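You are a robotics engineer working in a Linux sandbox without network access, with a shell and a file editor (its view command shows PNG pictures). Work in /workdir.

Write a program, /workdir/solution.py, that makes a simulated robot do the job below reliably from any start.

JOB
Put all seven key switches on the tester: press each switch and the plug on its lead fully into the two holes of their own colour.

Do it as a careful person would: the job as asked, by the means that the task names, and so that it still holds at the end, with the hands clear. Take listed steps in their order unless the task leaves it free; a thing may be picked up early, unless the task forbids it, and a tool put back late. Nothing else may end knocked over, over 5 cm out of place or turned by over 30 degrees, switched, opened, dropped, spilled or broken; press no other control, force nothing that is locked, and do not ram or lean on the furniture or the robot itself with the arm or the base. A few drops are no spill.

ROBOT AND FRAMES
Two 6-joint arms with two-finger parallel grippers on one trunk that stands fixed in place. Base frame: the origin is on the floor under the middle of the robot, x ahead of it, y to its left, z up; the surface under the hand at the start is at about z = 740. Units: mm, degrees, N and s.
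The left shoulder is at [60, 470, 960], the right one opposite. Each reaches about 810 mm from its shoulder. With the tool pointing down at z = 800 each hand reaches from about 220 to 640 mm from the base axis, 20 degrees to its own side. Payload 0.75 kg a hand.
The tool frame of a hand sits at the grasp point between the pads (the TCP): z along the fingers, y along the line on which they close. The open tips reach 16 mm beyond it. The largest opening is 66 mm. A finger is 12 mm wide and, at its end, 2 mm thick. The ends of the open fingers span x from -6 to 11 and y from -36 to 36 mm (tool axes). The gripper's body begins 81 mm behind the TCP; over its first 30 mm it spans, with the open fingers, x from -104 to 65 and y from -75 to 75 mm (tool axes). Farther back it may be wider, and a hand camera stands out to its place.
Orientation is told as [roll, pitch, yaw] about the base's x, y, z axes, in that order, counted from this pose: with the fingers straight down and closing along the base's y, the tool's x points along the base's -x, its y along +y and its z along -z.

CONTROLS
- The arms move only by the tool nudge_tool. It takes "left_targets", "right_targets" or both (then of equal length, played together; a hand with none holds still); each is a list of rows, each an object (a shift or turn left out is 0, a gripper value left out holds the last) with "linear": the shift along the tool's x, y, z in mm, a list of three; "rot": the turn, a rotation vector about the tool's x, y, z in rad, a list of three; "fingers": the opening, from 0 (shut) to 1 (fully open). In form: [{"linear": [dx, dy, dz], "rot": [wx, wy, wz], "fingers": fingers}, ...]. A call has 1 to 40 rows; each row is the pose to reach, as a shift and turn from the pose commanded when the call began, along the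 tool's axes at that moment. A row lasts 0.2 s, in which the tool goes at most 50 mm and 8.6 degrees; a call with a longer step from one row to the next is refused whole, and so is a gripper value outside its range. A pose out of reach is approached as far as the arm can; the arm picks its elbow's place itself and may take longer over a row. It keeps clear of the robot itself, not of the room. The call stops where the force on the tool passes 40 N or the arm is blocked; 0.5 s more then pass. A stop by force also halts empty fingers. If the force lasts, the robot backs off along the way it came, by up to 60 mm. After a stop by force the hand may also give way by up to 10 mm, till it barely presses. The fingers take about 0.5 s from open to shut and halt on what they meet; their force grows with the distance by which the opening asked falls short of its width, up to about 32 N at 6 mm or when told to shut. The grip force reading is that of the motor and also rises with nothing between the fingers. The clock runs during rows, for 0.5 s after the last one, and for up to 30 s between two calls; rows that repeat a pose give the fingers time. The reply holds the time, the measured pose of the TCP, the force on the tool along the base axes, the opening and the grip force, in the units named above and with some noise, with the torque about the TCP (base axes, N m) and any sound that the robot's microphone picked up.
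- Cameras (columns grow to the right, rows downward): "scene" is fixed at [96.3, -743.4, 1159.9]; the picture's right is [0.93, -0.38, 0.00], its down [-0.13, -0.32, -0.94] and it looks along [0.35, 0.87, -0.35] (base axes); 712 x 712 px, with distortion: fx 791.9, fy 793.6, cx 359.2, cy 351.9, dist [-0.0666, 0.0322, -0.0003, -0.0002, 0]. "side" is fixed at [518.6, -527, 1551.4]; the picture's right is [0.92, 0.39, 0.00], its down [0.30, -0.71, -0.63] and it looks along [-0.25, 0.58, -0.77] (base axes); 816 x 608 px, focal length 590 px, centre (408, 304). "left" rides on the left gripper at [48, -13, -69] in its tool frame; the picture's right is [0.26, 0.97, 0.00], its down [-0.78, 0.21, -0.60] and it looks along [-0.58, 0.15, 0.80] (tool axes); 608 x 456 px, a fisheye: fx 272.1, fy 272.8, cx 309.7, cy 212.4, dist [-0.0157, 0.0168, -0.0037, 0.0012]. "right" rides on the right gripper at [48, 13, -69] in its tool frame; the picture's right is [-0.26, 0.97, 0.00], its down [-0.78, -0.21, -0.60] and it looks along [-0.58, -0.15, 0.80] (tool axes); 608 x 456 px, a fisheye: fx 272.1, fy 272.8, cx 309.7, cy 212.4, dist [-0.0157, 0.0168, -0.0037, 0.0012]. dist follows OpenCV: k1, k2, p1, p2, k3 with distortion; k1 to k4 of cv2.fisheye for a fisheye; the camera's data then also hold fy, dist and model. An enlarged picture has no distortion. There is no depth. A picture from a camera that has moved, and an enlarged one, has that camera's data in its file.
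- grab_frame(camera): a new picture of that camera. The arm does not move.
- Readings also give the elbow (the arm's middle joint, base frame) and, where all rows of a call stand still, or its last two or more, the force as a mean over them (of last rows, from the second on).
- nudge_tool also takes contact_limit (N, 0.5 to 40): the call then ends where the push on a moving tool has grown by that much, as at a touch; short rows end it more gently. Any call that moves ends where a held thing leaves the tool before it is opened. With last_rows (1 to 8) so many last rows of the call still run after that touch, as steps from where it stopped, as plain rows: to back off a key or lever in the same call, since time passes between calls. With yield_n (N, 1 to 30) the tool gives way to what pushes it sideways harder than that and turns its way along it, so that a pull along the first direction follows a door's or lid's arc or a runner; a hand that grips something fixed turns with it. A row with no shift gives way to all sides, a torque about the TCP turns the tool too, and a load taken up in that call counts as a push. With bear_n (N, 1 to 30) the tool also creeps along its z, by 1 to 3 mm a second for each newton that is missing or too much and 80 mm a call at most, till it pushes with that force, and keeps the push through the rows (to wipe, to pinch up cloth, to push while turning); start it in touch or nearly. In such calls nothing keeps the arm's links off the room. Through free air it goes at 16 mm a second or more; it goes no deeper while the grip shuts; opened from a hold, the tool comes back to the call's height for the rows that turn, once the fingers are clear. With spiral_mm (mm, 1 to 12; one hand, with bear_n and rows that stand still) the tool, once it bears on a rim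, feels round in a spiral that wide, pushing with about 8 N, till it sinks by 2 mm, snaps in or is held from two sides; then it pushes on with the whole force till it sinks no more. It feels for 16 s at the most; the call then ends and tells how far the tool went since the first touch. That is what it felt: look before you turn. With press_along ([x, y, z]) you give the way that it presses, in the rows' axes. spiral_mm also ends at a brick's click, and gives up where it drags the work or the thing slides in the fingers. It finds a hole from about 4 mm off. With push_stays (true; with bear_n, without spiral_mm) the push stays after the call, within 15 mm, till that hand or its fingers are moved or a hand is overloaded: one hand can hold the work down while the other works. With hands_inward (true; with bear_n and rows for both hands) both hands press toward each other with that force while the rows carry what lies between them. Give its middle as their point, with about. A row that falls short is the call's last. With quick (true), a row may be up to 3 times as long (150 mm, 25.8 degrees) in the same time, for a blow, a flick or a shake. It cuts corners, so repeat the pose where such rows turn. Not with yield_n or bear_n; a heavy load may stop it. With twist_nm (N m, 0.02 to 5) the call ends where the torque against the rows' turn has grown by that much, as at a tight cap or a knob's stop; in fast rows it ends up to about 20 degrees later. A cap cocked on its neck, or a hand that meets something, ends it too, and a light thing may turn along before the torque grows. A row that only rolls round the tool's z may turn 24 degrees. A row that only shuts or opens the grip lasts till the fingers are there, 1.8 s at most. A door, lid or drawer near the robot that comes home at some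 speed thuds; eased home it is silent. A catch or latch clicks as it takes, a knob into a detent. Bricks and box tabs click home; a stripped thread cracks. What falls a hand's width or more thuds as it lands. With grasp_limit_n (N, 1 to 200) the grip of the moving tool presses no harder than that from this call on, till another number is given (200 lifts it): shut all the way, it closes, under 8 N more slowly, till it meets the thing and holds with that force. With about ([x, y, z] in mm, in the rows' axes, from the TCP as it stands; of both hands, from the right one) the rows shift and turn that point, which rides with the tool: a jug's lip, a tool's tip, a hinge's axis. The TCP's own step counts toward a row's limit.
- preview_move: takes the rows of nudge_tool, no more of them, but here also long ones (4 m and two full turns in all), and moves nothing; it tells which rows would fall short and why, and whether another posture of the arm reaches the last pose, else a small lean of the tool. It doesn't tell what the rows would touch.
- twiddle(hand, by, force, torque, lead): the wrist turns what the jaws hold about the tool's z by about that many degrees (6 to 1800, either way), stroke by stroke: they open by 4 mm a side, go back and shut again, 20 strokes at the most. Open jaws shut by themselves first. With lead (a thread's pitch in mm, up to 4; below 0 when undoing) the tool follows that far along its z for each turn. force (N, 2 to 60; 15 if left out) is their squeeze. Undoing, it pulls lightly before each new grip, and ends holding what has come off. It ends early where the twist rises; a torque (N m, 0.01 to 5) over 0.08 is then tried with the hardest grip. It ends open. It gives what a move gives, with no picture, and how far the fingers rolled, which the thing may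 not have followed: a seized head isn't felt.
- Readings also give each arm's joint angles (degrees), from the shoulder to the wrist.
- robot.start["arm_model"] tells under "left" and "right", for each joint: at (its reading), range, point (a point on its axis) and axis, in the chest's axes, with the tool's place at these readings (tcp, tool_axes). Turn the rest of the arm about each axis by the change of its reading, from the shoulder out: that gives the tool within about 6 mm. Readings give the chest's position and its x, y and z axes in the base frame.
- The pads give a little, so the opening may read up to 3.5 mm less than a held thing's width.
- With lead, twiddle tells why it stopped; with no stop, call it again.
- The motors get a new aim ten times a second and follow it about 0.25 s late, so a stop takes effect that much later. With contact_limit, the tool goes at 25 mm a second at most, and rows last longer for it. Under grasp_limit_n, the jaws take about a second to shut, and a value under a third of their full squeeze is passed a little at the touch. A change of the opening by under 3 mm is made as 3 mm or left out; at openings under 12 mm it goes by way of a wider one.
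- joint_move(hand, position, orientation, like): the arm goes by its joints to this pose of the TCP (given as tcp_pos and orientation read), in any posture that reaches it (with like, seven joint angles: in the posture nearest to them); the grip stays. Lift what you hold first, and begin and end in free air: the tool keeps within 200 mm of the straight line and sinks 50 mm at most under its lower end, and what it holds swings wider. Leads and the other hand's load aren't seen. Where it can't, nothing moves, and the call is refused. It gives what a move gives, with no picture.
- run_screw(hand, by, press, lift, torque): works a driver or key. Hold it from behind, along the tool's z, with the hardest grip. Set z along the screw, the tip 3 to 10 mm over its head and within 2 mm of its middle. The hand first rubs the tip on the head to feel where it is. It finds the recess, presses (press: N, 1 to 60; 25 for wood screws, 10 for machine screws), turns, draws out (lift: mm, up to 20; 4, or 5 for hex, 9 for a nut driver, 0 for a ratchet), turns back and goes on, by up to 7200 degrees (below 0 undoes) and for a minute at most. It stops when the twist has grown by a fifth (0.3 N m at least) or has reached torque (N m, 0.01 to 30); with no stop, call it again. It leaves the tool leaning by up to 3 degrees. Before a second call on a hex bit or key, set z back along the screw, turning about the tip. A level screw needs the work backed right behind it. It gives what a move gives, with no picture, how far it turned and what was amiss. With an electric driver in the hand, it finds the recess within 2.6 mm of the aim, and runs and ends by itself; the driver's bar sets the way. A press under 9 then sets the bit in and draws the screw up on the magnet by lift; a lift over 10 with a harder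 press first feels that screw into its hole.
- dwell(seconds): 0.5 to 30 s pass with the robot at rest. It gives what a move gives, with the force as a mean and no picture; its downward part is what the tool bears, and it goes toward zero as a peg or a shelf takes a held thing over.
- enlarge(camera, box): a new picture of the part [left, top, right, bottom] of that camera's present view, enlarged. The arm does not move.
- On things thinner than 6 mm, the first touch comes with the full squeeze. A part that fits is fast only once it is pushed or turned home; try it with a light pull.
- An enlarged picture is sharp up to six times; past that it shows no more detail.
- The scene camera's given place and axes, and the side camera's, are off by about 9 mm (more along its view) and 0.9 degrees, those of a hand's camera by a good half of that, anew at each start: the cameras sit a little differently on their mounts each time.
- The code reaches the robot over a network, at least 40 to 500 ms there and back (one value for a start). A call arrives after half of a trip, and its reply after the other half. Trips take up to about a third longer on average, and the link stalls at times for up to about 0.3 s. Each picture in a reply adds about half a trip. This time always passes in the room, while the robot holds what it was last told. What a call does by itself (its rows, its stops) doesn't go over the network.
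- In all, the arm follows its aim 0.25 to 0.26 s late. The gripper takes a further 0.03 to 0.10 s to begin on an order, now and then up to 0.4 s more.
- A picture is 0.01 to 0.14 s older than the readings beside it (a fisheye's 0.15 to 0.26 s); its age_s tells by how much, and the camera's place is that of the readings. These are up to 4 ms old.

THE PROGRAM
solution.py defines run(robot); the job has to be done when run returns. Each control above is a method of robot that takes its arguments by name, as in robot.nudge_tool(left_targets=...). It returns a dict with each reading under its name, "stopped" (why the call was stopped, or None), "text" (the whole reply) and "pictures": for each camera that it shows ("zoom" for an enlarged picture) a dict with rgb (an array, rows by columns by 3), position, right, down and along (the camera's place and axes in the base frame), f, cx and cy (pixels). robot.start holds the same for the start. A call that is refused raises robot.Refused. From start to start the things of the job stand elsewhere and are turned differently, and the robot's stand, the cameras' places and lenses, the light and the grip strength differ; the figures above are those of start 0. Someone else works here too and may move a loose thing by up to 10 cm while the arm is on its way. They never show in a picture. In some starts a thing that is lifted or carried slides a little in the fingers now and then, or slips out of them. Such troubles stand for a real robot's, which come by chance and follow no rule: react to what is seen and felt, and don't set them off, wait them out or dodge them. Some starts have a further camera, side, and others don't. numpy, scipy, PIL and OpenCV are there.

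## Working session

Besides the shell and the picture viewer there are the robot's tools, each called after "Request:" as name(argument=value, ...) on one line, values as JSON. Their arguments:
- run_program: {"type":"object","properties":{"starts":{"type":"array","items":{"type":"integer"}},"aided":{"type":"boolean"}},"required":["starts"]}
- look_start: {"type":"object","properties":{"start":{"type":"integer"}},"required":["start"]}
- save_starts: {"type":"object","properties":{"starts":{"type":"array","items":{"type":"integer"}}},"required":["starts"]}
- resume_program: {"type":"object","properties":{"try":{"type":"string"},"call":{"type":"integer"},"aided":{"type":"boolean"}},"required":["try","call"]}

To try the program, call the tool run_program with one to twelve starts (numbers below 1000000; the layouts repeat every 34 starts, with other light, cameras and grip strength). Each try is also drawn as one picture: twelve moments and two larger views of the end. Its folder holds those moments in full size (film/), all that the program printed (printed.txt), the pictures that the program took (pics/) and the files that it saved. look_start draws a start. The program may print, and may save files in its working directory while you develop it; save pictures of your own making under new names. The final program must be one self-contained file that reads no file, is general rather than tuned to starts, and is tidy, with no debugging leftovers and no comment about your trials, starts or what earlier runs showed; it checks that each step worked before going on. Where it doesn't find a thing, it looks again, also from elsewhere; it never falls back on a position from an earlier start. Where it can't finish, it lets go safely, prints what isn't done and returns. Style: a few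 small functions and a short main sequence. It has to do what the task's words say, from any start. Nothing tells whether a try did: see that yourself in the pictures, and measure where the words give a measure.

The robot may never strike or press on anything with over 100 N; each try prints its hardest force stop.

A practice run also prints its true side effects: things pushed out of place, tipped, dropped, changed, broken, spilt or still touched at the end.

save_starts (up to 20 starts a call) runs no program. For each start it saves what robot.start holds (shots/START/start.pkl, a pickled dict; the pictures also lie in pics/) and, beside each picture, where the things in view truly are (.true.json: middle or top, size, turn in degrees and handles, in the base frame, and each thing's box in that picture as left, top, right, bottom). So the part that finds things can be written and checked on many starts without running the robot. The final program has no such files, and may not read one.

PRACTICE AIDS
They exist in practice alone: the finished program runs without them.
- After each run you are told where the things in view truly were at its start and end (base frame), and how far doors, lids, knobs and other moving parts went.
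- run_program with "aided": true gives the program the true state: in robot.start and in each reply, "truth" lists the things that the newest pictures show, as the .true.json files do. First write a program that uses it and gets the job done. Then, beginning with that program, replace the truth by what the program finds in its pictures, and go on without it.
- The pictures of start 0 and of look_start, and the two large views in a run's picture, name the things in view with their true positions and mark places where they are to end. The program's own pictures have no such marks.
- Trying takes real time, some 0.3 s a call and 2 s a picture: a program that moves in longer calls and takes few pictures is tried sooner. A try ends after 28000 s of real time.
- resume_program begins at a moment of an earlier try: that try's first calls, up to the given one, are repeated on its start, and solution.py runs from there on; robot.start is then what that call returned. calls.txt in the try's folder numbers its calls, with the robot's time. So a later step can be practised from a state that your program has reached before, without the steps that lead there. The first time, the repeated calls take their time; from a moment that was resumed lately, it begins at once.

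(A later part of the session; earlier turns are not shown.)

Request:
run_program(starts=[1024,2147,3308,4561,5903,7210,18377,29054,60481,123457,500009,871234])

```text
start 1024: the program ran to its end; ended at 1298 s after 671 calls; force stops 0; side effects: none; picture: runs/040_start1024/film.png
truly, at the start (base frame, mm): red switch lead middle [216.0, -169.0, 744.0]; red key switch middle [265.0, -117.0, 750.0], turned -65.0 degrees; red test plug middle [288.0, -163.0, 746.0], turned -65.0 degrees; white switch lead middle [347.0, 409.0, 744.0]; white key switch middle [418.0, 405.0, 750.0], turned -115.0 degrees; white test plug middle [398.0, 358.0, 746.0], turned -115.0 degrees; green switch lead middle [232.0, -289.0, 744.0]; green key switch middle [274.0, -232.0, 750.0], turned -59.0 degrees; green test plug middle [303.0, -275.0, 746.0], turned -59.0 degrees; orange switch lead middle [258.0, 160.0, 744.0]; orange key switch middle [303.0, 215.0, 750.0], turned -62.0 degrees; orange test plug middle [329.0, 170.0, 746.0], turned -62.0 degrees; blue switch lead middle [347.0, -424.0, 744.0]; blue key switch middle [384.0, -363.0, 750.0], turned -54.0 degrees; blue test plug middle [416.0, -404.0, 746.0], turned -54.0 degrees; yellow switch lead middle [223.0, -62.0, 744.0]
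truly, at the end (base frame, mm): red switch lead middle [309.0, 232.0, 765.0]; red key switch middle [370.0, 261.0, 777.0], turned -84.0 degrees; red test plug middle [376.0, 221.0, 777.0], turned -83.0 degrees; white switch lead middle [318.0, 149.0, 765.0]; white key switch middle [380.0, 177.0, 777.0], turned -84.0 degrees; white test plug middle [386.0, 137.0, 777.0], turned -83.0 degrees; green switch lead middle [327.0, 67.0, 765.0]; green key switch middle [389.0, 94.0, 777.0], turned -83.0 degrees; green test plug middle [395.0, 54.0, 777.0], turned -83.0 degrees; orange switch lead middle [337.0, -19.0, 765.0]; orange key switch middle [399.0, 10.0, 777.0], turned -84.0 degrees; orange test plug middle [405.0, -29.0, 777.0], turned -83.0 degrees; blue switch lead middle [346.0, -101.0, 766.0]; blue key switch middle [408.0, -73.0, 777.0], turned -84.0 degrees; blue test plug middle [414.0, -113.0, 777.0], turned -83.0 degrees; yellow switch lead middle [356.0, -184.0, 765.0]

start 2147: the program ran to its end; ended at 1326 s after 719 calls; force stops 0; side effects: none; picture: runs/040_start2147/film.png
truly, at the start (base frame, mm): red switch lead middle [236.0, -21.0, 744.0]; red key switch middle [301.0, 9.0, 750.0], turned -88.0 degrees; red test plug middle [305.0, -43.0, 746.0], turned -88.0 degrees; white switch lead middle [295.0, 341.0, 744.0]; white key switch middle [355.0, 371.0, 750.0], turned -79.0 degrees; white test plug middle [367.0, 321.0, 746.0], turned -79.0 degrees; green switch lead middle [277.0, -133.0, 744.0]; green key switch middle [334.0, -89.0, 750.0], turned -75.0 degrees; green test plug middle [349.0, -139.0, 746.0], turned -75.0 degrees; orange switch lead middle [217.0, 284.0, 744.0]; orange key switch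 middle [284.0, 309.0, 750.0], turned -92.0 degrees; orange test plug middle [284.0, 257.0, 746.0], turned -92.0 degrees; blue switch lead middle [301.0, -361.0, 744.0]; blue key switch middle [338.0, -300.0, 750.0], turned -53.0 degrees; blue test plug middle [370.0, -341.0, 746.0], turned -53.0 degrees; yellow switch lead middle [307.0, 37.0, 744.0]
truly, at the end (base frame, mm): red switch lead middle [351.0, 320.0, 767.0]; red key switch middle [416.0, 340.0, 777.0], turned -91.0 degrees; red test plug middle [417.0, 300.0, 777.0], turned -91.0 degrees; white switch lead middle [352.0, 244.0, 764.0]; white key switch middle [415.0, 256.0, 777.0], turned -91.0 degrees; white test plug middle [416.0, 216.0, 777.0], turned -91.0 degrees; green switch lead middle [349.0, 152.0, 765.0]; green key switch middle [414.0, 172.0, 777.0], turned -91.0 degrees; green test plug middle [415.0, 132.0, 777.0], turned -90.0 degrees; orange switch lead middle [348.0, 68.0, 766.0]; orange key switch middle [413.0, 88.0, 777.0], turned -91.0 degrees; orange test plug middle [414.0, 48.0, 777.0], turned -91.0 degrees; blue switch lead middle [347.0, -14.0, 766.0]; blue key switch middle [412.0, 4.0, 777.0], turned -91.0 degrees; blue test plug middle [413.0, -36.0, 777.0], turned -91.0 degrees; yellow switch lead middle [348.0, -88.0, 766.0]

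start 3308: the program ran to its end; ended at 1300 s after 698 calls; force stops 0; side effects: none; picture: runs/040_start3308/film.png
truly, at the start (base frame, mm): red switch lead middle [315.0, -207.0, 744.0]; red key switch middle [360.0, -151.0, 750.0], turned -61.0 degrees; red test plug middle [387.0, -196.0, 746.0], turned -61.0 degrees; white switch lead middle [262.0, 277.0, 744.0]; white key switch middle [333.0, 288.0, 750.0], turned -104.0 degrees; white test plug middle [323.0, 237.0, 746.0], turned -104.0 degrees; green switch lead middle [359.0, -364.0, 744.0]; green key switch middle [419.0, -325.0, 750.0], turned -80.0 degrees; green test plug middle [430.0, -376.0, 746.0], turned -80.0 degrees; orange switch lead middle [359.0, 163.0, 744.0]; orange key switch middle [419.0, 201.0, 750.0], turned -80.0 degrees; orange test plug middle [430.0, 150.0, 746.0], turned -80.0 degrees; blue switch lead middle [280.0, -459.0, 744.0]; blue key switch middle [342.0, -425.0, 750.0], turned -83.0 degrees; blue test plug middle [350.0, -476.0, 746.0], turned -83.0 degrees; yellow switch lead middle [354.0, -14.0, 753.0]
truly, at the end (base frame, mm): red switch lead middle [393.0, 130.0, 765.0]; red key switch middle [457.0, 155.0, 777.0], turned -88.0 degrees; red test plug middle [460.0, 114.0, 777.0], turned -87.0 degrees; white switch lead middle [396.0, 46.0, 767.0]; white key switch middle [460.0, 71.0, 777.0], turned -88.0 degrees; white test plug middle [464.0, 31.0, 777.0], turned -87.0 degrees; green switch lead middle [400.0, -35.0, 766.0]; green key switch middle [464.0, -13.0, 777.0], turned -87.0 degrees; green test plug middle [467.0, -53.0, 777.0], turned -87.0 degrees; orange switch lead middle [406.0, -121.0, 762.0]; orange key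 switch middle [467.0, -97.0, 777.0], turned -88.0 degrees; orange test plug middle [471.0, -137.0, 777.0], turned -87.0 degrees; blue switch lead middle [408.0, -205.0, 767.0]; blue key switch middle [471.0, -181.0, 777.0], turned -88.0 degrees; blue test plug middle [475.0, -221.0, 777.0], turned -87.0 degrees; yellow switch lead middle [411.0, -288.0, 771.0]

start 4561: the program ran to its end; ended at 1448 s after 749 calls; force stops 0; side effects: none; picture: runs/040_start4561/film.png
truly, at the start (base frame, mm): red switch lead middle [236.0, -21.0, 744.0]; red key switch middle [301.0, 9.0, 750.0], turned -88.0 degrees; red test plug middle [305.0, -43.0, 746.0], turned -88.0 degrees; white switch lead middle [295.0, 341.0, 744.0]; white key switch middle [355.0, 371.0, 750.0], turned -79.0 degrees; white test plug middle [367.0, 321.0, 746.0], turned -79.0 degrees; green switch lead middle [277.0, -133.0, 744.0]; green key switch middle [334.0, -89.0, 750.0], turned -75.0 degrees; green test plug middle [349.0, -139.0, 746.0], turned -75.0 degrees; orange switch lead middle [217.0, 284.0, 744.0]; orange key switch middle [284.0, 309.0, 750.0], turned -92.0 degrees; orange test plug middle [284.0, 257.0, 746.0], turned -92.0 degrees; blue switch lead middle [301.0, -361.0, 744.0]; blue key switch middle [338.0, -300.0, 750.0], turned -53.0 degrees; blue test plug middle [370.0, -341.0, 746.0], turned -53.0 degrees; yellow switch lead middle [307.0, 37.0, 744.0]
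truly, at the end (base frame, mm): red switch lead middle [351.0, 320.0, 767.0]; red key switch middle [416.0, 340.0, 777.0], turned -91.0 degrees; red test plug middle [417.0, 300.0, 777.0], turned -91.0 degrees; white switch lead middle [352.0, 244.0, 764.0]; white key switch middle [415.0, 256.0, 777.0], turned -91.0 degrees; white test plug middle [416.0, 216.0, 777.0], turned -91.0 degrees; green switch lead middle [349.0, 152.0, 765.0]; green key switch middle [414.0, 172.0, 777.0], turned -91.0 degrees; green test plug middle [415.0, 132.0, 777.0], turned -90.0 degrees; orange switch lead middle [348.0, 67.0, 766.0]; orange key switch middle [413.0, 88.0, 777.0], turned -91.0 degrees; orange test plug middle [414.0, 48.0, 777.0], turned -90.0 degrees; blue switch lead middle [347.0, -14.0, 767.0]; blue key switch middle [412.0, 4.0, 777.0], turned -91.0 degrees; blue test plug middle [413.0, -36.0, 777.0], turned -91.0 degrees; yellow switch lead middle [348.0, -88.0, 766.0]

start 5903: the program ran to its end; ended at 1177 s after 649 calls; force stops 0; side effects: none; picture: runs/040_start5903/film.png
truly, at the start (base frame, mm): red switch lead middle [272.0, -78.0, 744.0]; red key switch middle [330.0, -37.0, 750.0], turned -77.0 degrees; red test plug middle [343.0, -87.0, 746.0], turned -77.0 degrees; white switch lead middle [430.0, 430.0, 744.0]; white key switch middle [499.0, 414.0, 750.0], turned -125.0 degrees; white test plug middle [471.0, 371.0, 746.0], turned -125.0 degrees; green switch lead middle [340.0, -242.0, 744.0]; green key switch middle [385.0, -187.0, 750.0], turned -62.0 degrees; green test plug middle [411.0, -232.0, 746.0], turned -62.0 degrees; orange switch lead middle [314.0, 246.0, 744.0]; orange key switch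 middle [385.0, 244.0, 750.0], turned -114.0 degrees; orange test plug middle [366.0, 195.0, 746.0], turned -114.0 degrees; blue switch lead middle [424.0, -376.0, 744.0]; blue key switch middle [491.0, -351.0, 750.0], turned -92.0 degrees; blue test plug middle [491.0, -403.0, 746.0], turned -92.0 degrees; yellow switch lead middle [336.0, -6.0, 744.0]
truly, at the end (base frame, mm): red switch lead middle [420.0, 266.0, 765.0]; red key switch middle [483.0, 289.0, 777.0], turned -86.0 degrees; red test plug middle [487.0, 249.0, 777.0], turned -86.0 degrees; white switch lead middle [425.0, 180.0, 766.0]; white key switch middle [488.0, 206.0, 777.0], turned -86.0 degrees; white test plug middle [493.0, 166.0, 777.0], turned -86.0 degrees; green switch lead middle [431.0, 96.0, 766.0]; green key switch middle [494.0, 122.0, 777.0], turned -86.0 degrees; green test plug middle [498.0, 82.0, 777.0], turned -86.0 degrees; orange switch lead middle [437.0, 12.0, 765.0]; orange key switch middle [499.0, 38.0, 777.0], turned -86.0 degrees; orange test plug middle [504.0, -2.0, 777.0], turned -86.0 degrees; blue switch lead middle [442.0, -69.0, 766.0]; blue key switch middle [505.0, -46.0, 777.0], turned -86.0 degrees; blue test plug middle [509.0, -86.0, 777.0], turned -86.0 degrees; yellow switch lead middle [449.0, -144.0, 766.0]

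start 7210: the program ran to its end; ended at 1240 s after 671 calls; force stops 0; side effects: none; picture: runs/040_start7210/film.png
truly, at the start (base frame, mm): red switch lead middle [231.0, -145.0, 744.0]; red key switch middle [295.0, -114.0, 750.0], turned -86.0 degrees; red test plug middle [300.0, -166.0, 746.0], turned -86.0 degrees; white switch lead middle [371.0, 318.0, 744.0]; white key switch middle [406.0, 380.0, 750.0], turned -52.0 degrees; white test plug middle [440.0, 340.0, 746.0], turned -52.0 degrees; green switch lead middle [264.0, -214.0, 744.0]; green key switch middle [336.0, -222.0, 750.0], turned -118.0 degrees; green test plug middle [312.0, -269.0, 746.0], turned -118.0 degrees; orange switch lead middle [284.0, 211.0, 744.0]; orange key switch middle [355.0, 203.0, 750.0], turned -119.0 degrees; orange test plug middle [331.0, 157.0, 746.0], turned -119.0 degrees; blue switch lead middle [365.0, -396.0, 744.0]; blue key switch middle [434.0, -411.0, 750.0], turned -124.0 degrees; blue test plug middle [407.0, -455.0, 746.0], turned -124.0 degrees; yellow switch lead middle [341.0, -103.0, 744.0]
truly, at the end (base frame, mm): red switch lead middle [403.0, 246.0, 766.0]; red key switch middle [466.0, 270.0, 777.0], turned -88.0 degrees; red test plug middle [470.0, 230.0, 777.0], turned -87.0 degrees; white switch lead middle [406.0, 163.0, 765.0]; white key switch middle [470.0, 186.0, 777.0], turned -88.0 degrees; white test plug middle [473.0, 146.0, 777.0], turned -87.0 degrees; green switch lead middle [410.0, 80.0, 766.0]; green key switch middle [474.0, 102.0, 777.0], turned -88.0 degrees; green test plug middle [477.0, 62.0, 777.0], turned -87.0 degrees; orange switch lead middle [414.0, -6.0, 765.0]; orange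 key switch middle [477.0, 18.0, 777.0], turned -88.0 degrees; orange test plug middle [480.0, -22.0, 777.0], turned -87.0 degrees; blue switch lead middle [417.0, -89.0, 766.0]; blue key switch middle [481.0, -66.0, 777.0], turned -88.0 degrees; blue test plug middle [484.0, -106.0, 777.0], turned -88.0 degrees; yellow switch lead middle [421.0, -164.0, 767.0]

start 18377: the program ran to its end; ended at 1280 s after 682 calls; force stops 0; side effects: none; picture: runs/040_start18377/film.png
truly, at the start (base frame, mm): red switch lead middle [293.0, -151.0, 744.0]; red key switch middle [351.0, -109.0, 750.0], turned -75.0 degrees; red test plug middle [365.0, -159.0, 746.0], turned -75.0 degrees; white switch lead middle [290.0, 322.0, 744.0]; white key switch middle [361.0, 335.0, 750.0], turned -102.0 degrees; white test plug middle [351.0, 284.0, 746.0], turned -102.0 degrees; green switch lead middle [260.0, -264.0, 744.0]; green key switch middle [326.0, -236.0, 750.0], turned -89.0 degrees; green test plug middle [328.0, -288.0, 746.0], turned -89.0 degrees; orange switch lead middle [311.0, 163.0, 744.0]; orange key switch middle [367.0, 208.0, 750.0], turned -73.0 degrees; orange test plug middle [383.0, 158.0, 746.0], turned -73.0 degrees; blue switch lead middle [389.0, -374.0, 744.0]; blue key switch middle [459.0, -385.0, 750.0], turned -121.0 degrees; blue test plug middle [434.0, -430.0, 746.0], turned -121.0 degrees; yellow switch lead middle [295.0, -33.0, 744.0]
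truly, at the end (base frame, mm): red switch lead middle [421.0, 240.0, 766.0]; red key switch middle [487.0, 252.0, 777.0], turned -96.0 degrees; red test plug middle [485.0, 212.0, 777.0], turned -96.0 degrees; white switch lead middle [412.0, 154.0, 765.0]; white key switch middle [479.0, 169.0, 777.0], turned -96.0 degrees; white test plug middle [476.0, 129.0, 777.0], turned -96.0 degrees; green switch lead middle [403.0, 72.0, 766.0]; green key switch middle [470.0, 85.0, 777.0], turned -96.0 degrees; green test plug middle [467.0, 45.0, 777.0], turned -96.0 degrees; orange switch lead middle [395.0, -13.0, 766.0]; orange key switch middle [461.0, 2.0, 777.0], turned -96.0 degrees; orange test plug middle [459.0, -38.0, 777.0], turned -96.0 degrees; blue switch lead middle [386.0, -95.0, 766.0]; blue key switch middle [452.0, -82.0, 777.0], turned -96.0 degrees; blue test plug middle [450.0, -122.0, 777.0], turned -96.0 degrees; yellow switch lead middle [377.0, -180.0, 765.0]

start 29054: the program ran to its end; ended at 1306 s after 699 calls; force stops 0; side effects: none; picture: runs/040_start29054/film.png
truly, at the start (base frame, mm): red switch lead middle [288.0, -9.0, 744.0]; red key switch middle [359.0, -10.0, 750.0], turned -113.0 degrees; red test plug middle [340.0, -58.0, 746.0], turned -113.0 degrees; white switch lead middle [242.0, 379.0, 744.0]; white key switch middle [296.0, 429.0, 750.0], turned -67.0 degrees; white test plug middle [312.0, 379.0, 746.0], turned -69.0 degrees; green switch lead middle [309.0, -139.0, 744.0]; green key switch middle [376.0, -113.0, 750.0], turned -91.0 degrees; green test plug middle [377.0, -165.0, 746.0], turned -91.0 degrees; orange switch lead middle [273.0, 323.0, 744.0]; orange key switch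 middle [344.0, 334.0, 750.0], turned -103.0 degrees; orange test plug middle [334.0, 283.0, 746.0], turned -103.0 degrees; blue switch lead middle [218.0, -238.0, 744.0]; blue key switch middle [284.0, -210.0, 750.0], turned -89.0 degrees; blue test plug middle [286.0, -262.0, 746.0], turned -89.0 degrees; yellow switch lead middle [281.0, 95.0, 744.0]
truly, at the end (base frame, mm): red switch lead middle [362.0, 276.0, 767.0]; red key switch middle [424.0, 304.0, 777.0], turned -84.0 degrees; red test plug middle [430.0, 264.0, 777.0], turned -83.0 degrees; white switch lead middle [372.0, 191.0, 766.0]; white key switch middle [434.0, 220.0, 777.0], turned -84.0 degrees; white test plug middle [440.0, 180.0, 777.0], turned -83.0 degrees; green switch lead middle [381.0, 110.0, 766.0]; green key switch middle [443.0, 137.0, 777.0], turned -84.0 degrees; green test plug middle [449.0, 97.0, 777.0], turned -83.0 degrees; orange switch lead middle [391.0, 24.0, 765.0]; orange key switch middle [453.0, 53.0, 777.0], turned -84.0 degrees; orange test plug middle [459.0, 13.0, 777.0], turned -83.0 degrees; blue switch lead middle [400.0, -57.0, 768.0]; blue key switch middle [462.0, -30.0, 777.0], turned -84.0 degrees; blue test plug middle [468.0, -70.0, 777.0], turned -83.0 degrees; yellow switch lead middle [410.0, -141.0, 767.0]

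start 60481: the program ran to its end; ended at 1358 s after 690 calls; force stops 0; side effects: none; picture: runs/040_start60481/film.png
truly, at the start (base frame, mm): red switch lead middle [301.0, -176.0, 744.0]; red key switch middle [356.0, -132.0, 750.0], turned -73.0 degrees; red test plug middle [373.0, -181.0, 746.0], turned -73.0 degrees; white switch lead middle [440.0, 394.0, 744.0]; white key switch middle [512.0, 396.0, 750.0], turned -111.0 degrees; white test plug middle [495.0, 347.0, 746.0], turned -111.0 degrees; green switch lead middle [400.0, -279.0, 744.0]; green key switch middle [466.0, -251.0, 750.0], turned -90.0 degrees; green test plug middle [468.0, -303.0, 746.0], turned -90.0 degrees; orange switch lead middle [283.0, 219.0, 744.0]; orange key switch middle [355.0, 225.0, 750.0], turned -108.0 degrees; orange test plug middle [341.0, 175.0, 746.0], turned -107.0 degrees; blue switch lead middle [440.0, -458.0, 744.0]; blue key switch middle [477.0, -397.0, 750.0], turned -53.0 degrees; blue test plug middle [510.0, -438.0, 746.0], turned -53.0 degrees; yellow switch lead middle [329.0, -30.0, 744.0]
truly, at the end (base frame, mm): red switch lead middle [431.0, 239.0, 765.0]; red key switch middle [496.0, 260.0, 777.0], turned -90.0 degrees; red test plug middle [498.0, 220.0, 777.0], turned -89.0 degrees; white switch lead middle [432.0, 154.0, 766.0]; white key switch middle [496.0, 176.0, 777.0], turned -90.0 degrees; white test plug middle [498.0, 136.0, 777.0], turned -89.0 degrees; green switch lead middle [432.0, 72.0, 766.0]; green key switch middle [497.0, 92.0, 777.0], turned -90.0 degrees; green test plug middle [499.0, 52.0, 777.0], turned -90.0 degrees; orange switch lead middle [433.0, -15.0, 765.0]; orange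 key switch middle [497.0, 8.0, 777.0], turned -90.0 degrees; orange test plug middle [499.0, -32.0, 777.0], turned -89.0 degrees; blue switch lead middle [434.0, -95.0, 767.0]; blue key switch middle [498.0, -76.0, 777.0], turned -90.0 degrees; blue test plug middle [500.0, -116.0, 777.0], turned -89.0 degrees; yellow switch lead middle [435.0, -181.0, 765.0]

start 123457: the program ran to its end; ended at 1373 s after 696 calls; force stops 0; side effects: none; picture: runs/040_start123457/film.png
truly, at the start (base frame, mm): red switch lead middle [422.0, 24.0, 744.0]; red key switch middle [495.0, 24.0, 750.0], turned -115.0 degrees; red test plug middle [475.0, -24.0, 746.0], turned -115.0 degrees; white switch lead middle [343.0, 435.0, 744.0]; white key switch middle [409.0, 463.0, 750.0], turned -90.0 degrees; white test plug middle [411.0, 411.0, 746.0], turned -90.0 degrees; green switch lead middle [273.0, -121.0, 744.0]; green key switch middle [327.0, -73.0, 750.0], turned -71.0 degrees; green test plug middle [345.0, -122.0, 746.0], turned -71.0 degrees; orange switch lead middle [429.0, 240.0, 744.0]; orange key switch middle [482.0, 286.0, 750.0], turned -73.0 degrees; orange test plug middle [502.0, 238.0, 746.0], turned -71.0 degrees; blue switch lead middle [317.0, -203.0, 744.0]; blue key switch middle [388.0, -197.0, 750.0], turned -107.0 degrees; blue test plug middle [374.0, -247.0, 746.0], turned -107.0 degrees; yellow switch lead middle [347.0, 53.0, 744.0]
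truly, at the end (base frame, mm): red switch lead middle [467.0, 390.0, 767.0]; red key switch middle [531.0, 414.0, 777.0], turned -89.0 degrees; red test plug middle [534.0, 374.0, 777.0], turned -89.0 degrees; white switch lead middle [468.0, 308.0, 765.0]; white key switch middle [533.0, 330.0, 777.0], turned -89.0 degrees; white test plug middle [535.0, 290.0, 777.0], turned -89.0 degrees; green switch lead middle [469.0, 225.0, 766.0]; green key switch middle [534.0, 246.0, 777.0], turned -89.0 degrees; green test plug middle [536.0, 206.0, 777.0], turned -89.0 degrees; orange switch lead middle [471.0, 139.0, 766.0]; orange key switch middle [535.0, 162.0, 777.0], turned -89.0 degrees; orange test plug middle [537.0, 122.0, 777.0], turned -89.0 degrees; blue switch lead middle [472.0, 58.0, 767.0]; blue key switch middle [536.0, 78.0, 777.0], turned -90.0 degrees; blue test plug middle [539.0, 38.0, 777.0], turned -89.0 degrees; yellow switch lead middle [473.0, -29.0, 766.0]

start 500009: the program ran to its end; ended at 1716 s after 725 calls; force stops 0; side effects: none; picture: runs/040_start500009/film.png
truly, at the start (base frame, mm): red switch lead middle [236.0, -21.0, 744.0]; red key switch middle [301.0, 9.0, 750.0], turned -88.0 degrees; red test plug middle [305.0, -43.0, 746.0], turned -88.0 degrees; white switch lead middle [295.0, 341.0, 744.0]; white key switch middle [355.0, 371.0, 750.0], turned -79.0 degrees; white test plug middle [367.0, 321.0, 746.0], turned -79.0 degrees; green switch lead middle [277.0, -133.0, 744.0]; green key switch middle [334.0, -89.0, 750.0], turned -75.0 degrees; green test plug middle [349.0, -139.0, 746.0], turned -75.0 degrees; orange switch lead middle [217.0, 284.0, 744.0]; orange key switch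 middle [284.0, 309.0, 750.0], turned -92.0 degrees; orange test plug middle [284.0, 257.0, 746.0], turned -92.0 degrees; blue switch lead middle [301.0, -361.0, 744.0]; blue key switch middle [338.0, -300.0, 750.0], turned -53.0 degrees; blue test plug middle [370.0, -341.0, 746.0], turned -53.0 degrees; yellow switch lead middle [307.0, 37.0, 744.0]
truly, at the end (base frame, mm): red switch lead middle [351.0, 320.0, 767.0]; red key switch middle [416.0, 340.0, 777.0], turned -91.0 degrees; red test plug middle [417.0, 300.0, 777.0], turned -91.0 degrees; white switch lead middle [352.0, 244.0, 764.0]; white key switch middle [415.0, 256.0, 777.0], turned -91.0 degrees; white test plug middle [416.0, 216.0, 777.0], turned -90.0 degrees; green switch lead middle [349.0, 152.0, 765.0]; green key switch middle [414.0, 172.0, 777.0], turned -91.0 degrees; green test plug middle [415.0, 132.0, 777.0], turned -90.0 degrees; orange switch lead middle [348.0, 67.0, 765.0]; orange key switch middle [413.0, 88.0, 777.0], turned -91.0 degrees; orange test plug middle [414.0, 48.0, 777.0], turned -91.0 degrees; blue switch lead middle [347.0, -14.0, 766.0]; blue key switch middle [412.0, 4.0, 777.0], turned -91.0 degrees; blue test plug middle [413.0, -36.0, 777.0], turned -91.0 degrees; yellow switch lead middle [348.0, -88.0, 766.0]

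start 871234: the program ran to its end; ended at 1230 s after 648 calls; force stops 0; side effects: none; picture: runs/040_start871234/film.png
truly, at the start (base frame, mm): red switch lead middle [288.0, -9.0, 744.0]; red key switch middle [359.0, -10.0, 750.0], turned -113.0 degrees; red test plug middle [340.0, -58.0, 746.0], turned -113.0 degrees; white switch lead middle [242.0, 379.0, 744.0]; white key switch middle [296.0, 429.0, 750.0], turned -67.0 degrees; white test plug middle [312.0, 379.0, 746.0], turned -69.0 degrees; green switch lead middle [309.0, -139.0, 744.0]; green key switch middle [376.0, -113.0, 750.0], turned -91.0 degrees; green test plug middle [377.0, -165.0, 746.0], turned -91.0 degrees; orange switch lead middle [273.0, 323.0, 744.0]; orange key switch middle [344.0, 334.0, 750.0], turned -103.0 degrees; orange test plug middle [333.0, 283.0, 746.0], turned -103.0 degrees; blue switch lead middle [218.0, -238.0, 744.0]; blue key switch middle [284.0, -209.0, 750.0], turned -89.0 degrees; blue test plug middle [287.0, -261.0, 746.0], turned -89.0 degrees; yellow switch lead middle [281.0, 95.0, 744.0]
truly, at the end (base frame, mm): red switch lead middle [362.0, 276.0, 766.0]; red key switch middle [424.0, 304.0, 777.0], turned -84.0 degrees; red test plug middle [430.0, 264.0, 777.0], turned -83.0 degrees; white switch lead middle [372.0, 192.0, 765.0]; white key switch middle [434.0, 220.0, 777.0], turned -84.0 degrees; white test plug middle [440.0, 180.0, 777.0], turned -83.0 degrees; green switch lead middle [381.0, 110.0, 766.0]; green key switch middle [443.0, 137.0, 777.0], turned -84.0 degrees; green test plug middle [449.0, 97.0, 777.0], turned -83.0 degrees; orange switch lead middle [391.0, 25.0, 765.0]; orange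 key switch middle [453.0, 53.0, 777.0], turned -84.0 degrees; orange test plug middle [459.0, 14.0, 777.0], turned -83.0 degrees; blue switch lead middle [400.0, -56.0, 767.0]; blue key switch middle [462.0, -30.0, 777.0], turned -84.0 degrees; blue test plug middle [468.0, -70.0, 777.0], turned -83.0 degrees; yellow switch lead middle [410.0, -141.0, 766.0]
```

```bash
cd /workdir && cmp solution.py tmp/final_candidate.py && cat runs/040_*/printed.txt | head; ls runs/040_start1024 runs/040_start1024/film; grep -il "thud\|crack" runs/040_*/calls.txt; tail -3 runs/040_start1024/calls.txt | cut -c1-200; python3 - <<'E'
import glob,os,cv2,numpy as np
ims=[]
for d in sorted(glob.glob('runs/040_*'),key=lambda d:int(d.split('start')[1])):
    f=sorted(glob.glob(d+'/pics/*zoom.png'),key=lambda f:int(os.path.basename(f).split('_')[0]))[-2]
    im=cv2.resize(cv2.imread(f),(500,500)); cv2.putText(im,d.split('_')[1],(6,22),0,.7,(0,255,255),2); ims.append(im)
cv2.imwrite('tmp/m.jpg',np.vstack([np.hstack(ims[i:i+4]) for i in (0,4,8)]))
E
```

```text
runs/040_start1024:
calls.txt
film
film.png
pics
printed.txt
solution.py

runs/040_start1024/film:
00_0s.png
01_44s.png
02_93s.png
03_134s.png
04_194s.png
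05_310s.png
06_432s.png
07_675s.png
08_788s.png
09_927s.png
10_1145s.png
11_1298s.png
669 1294.5 s nudge_tool
670 1294.7 s enlarge
671 1298.0 s nudge_tool
```

View /workdir/tmp/m.jpg

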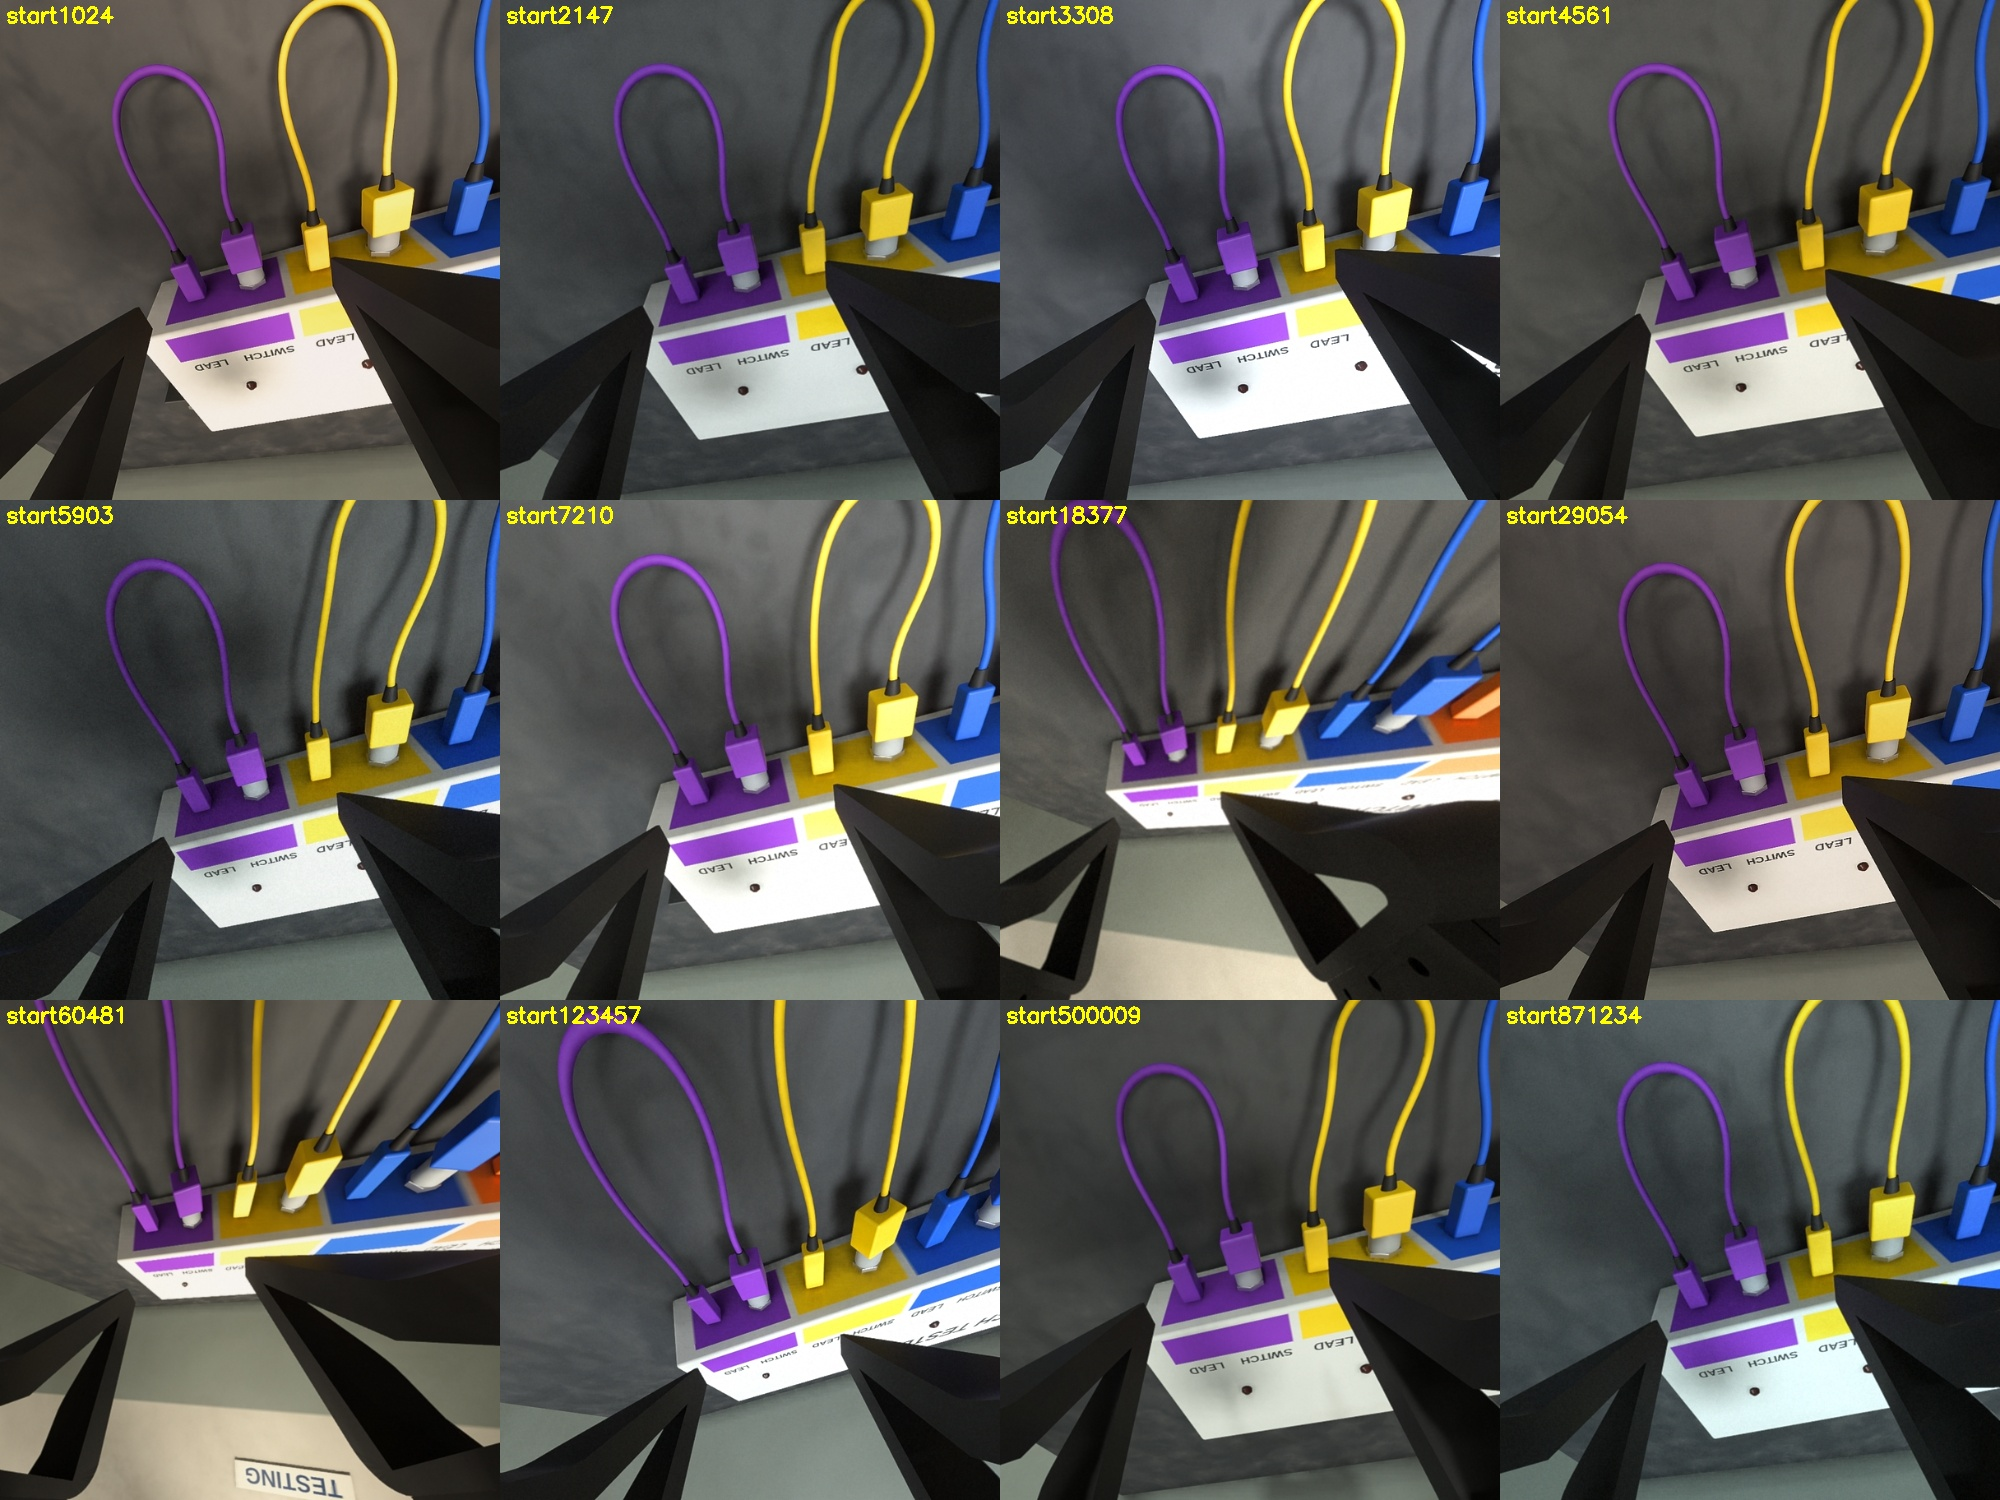

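View /workdir/runs/040_start871234/film.png

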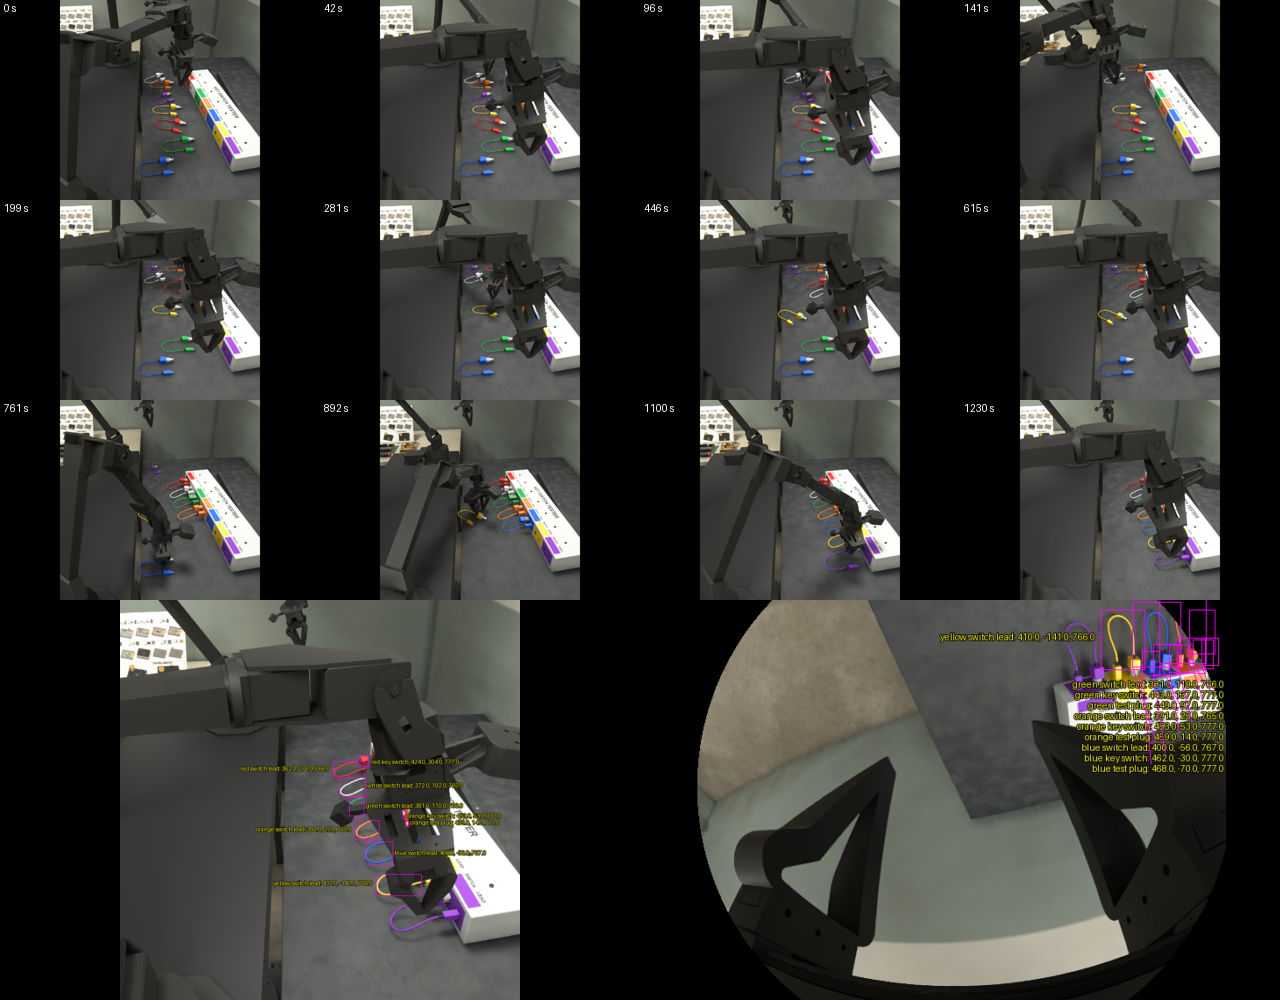

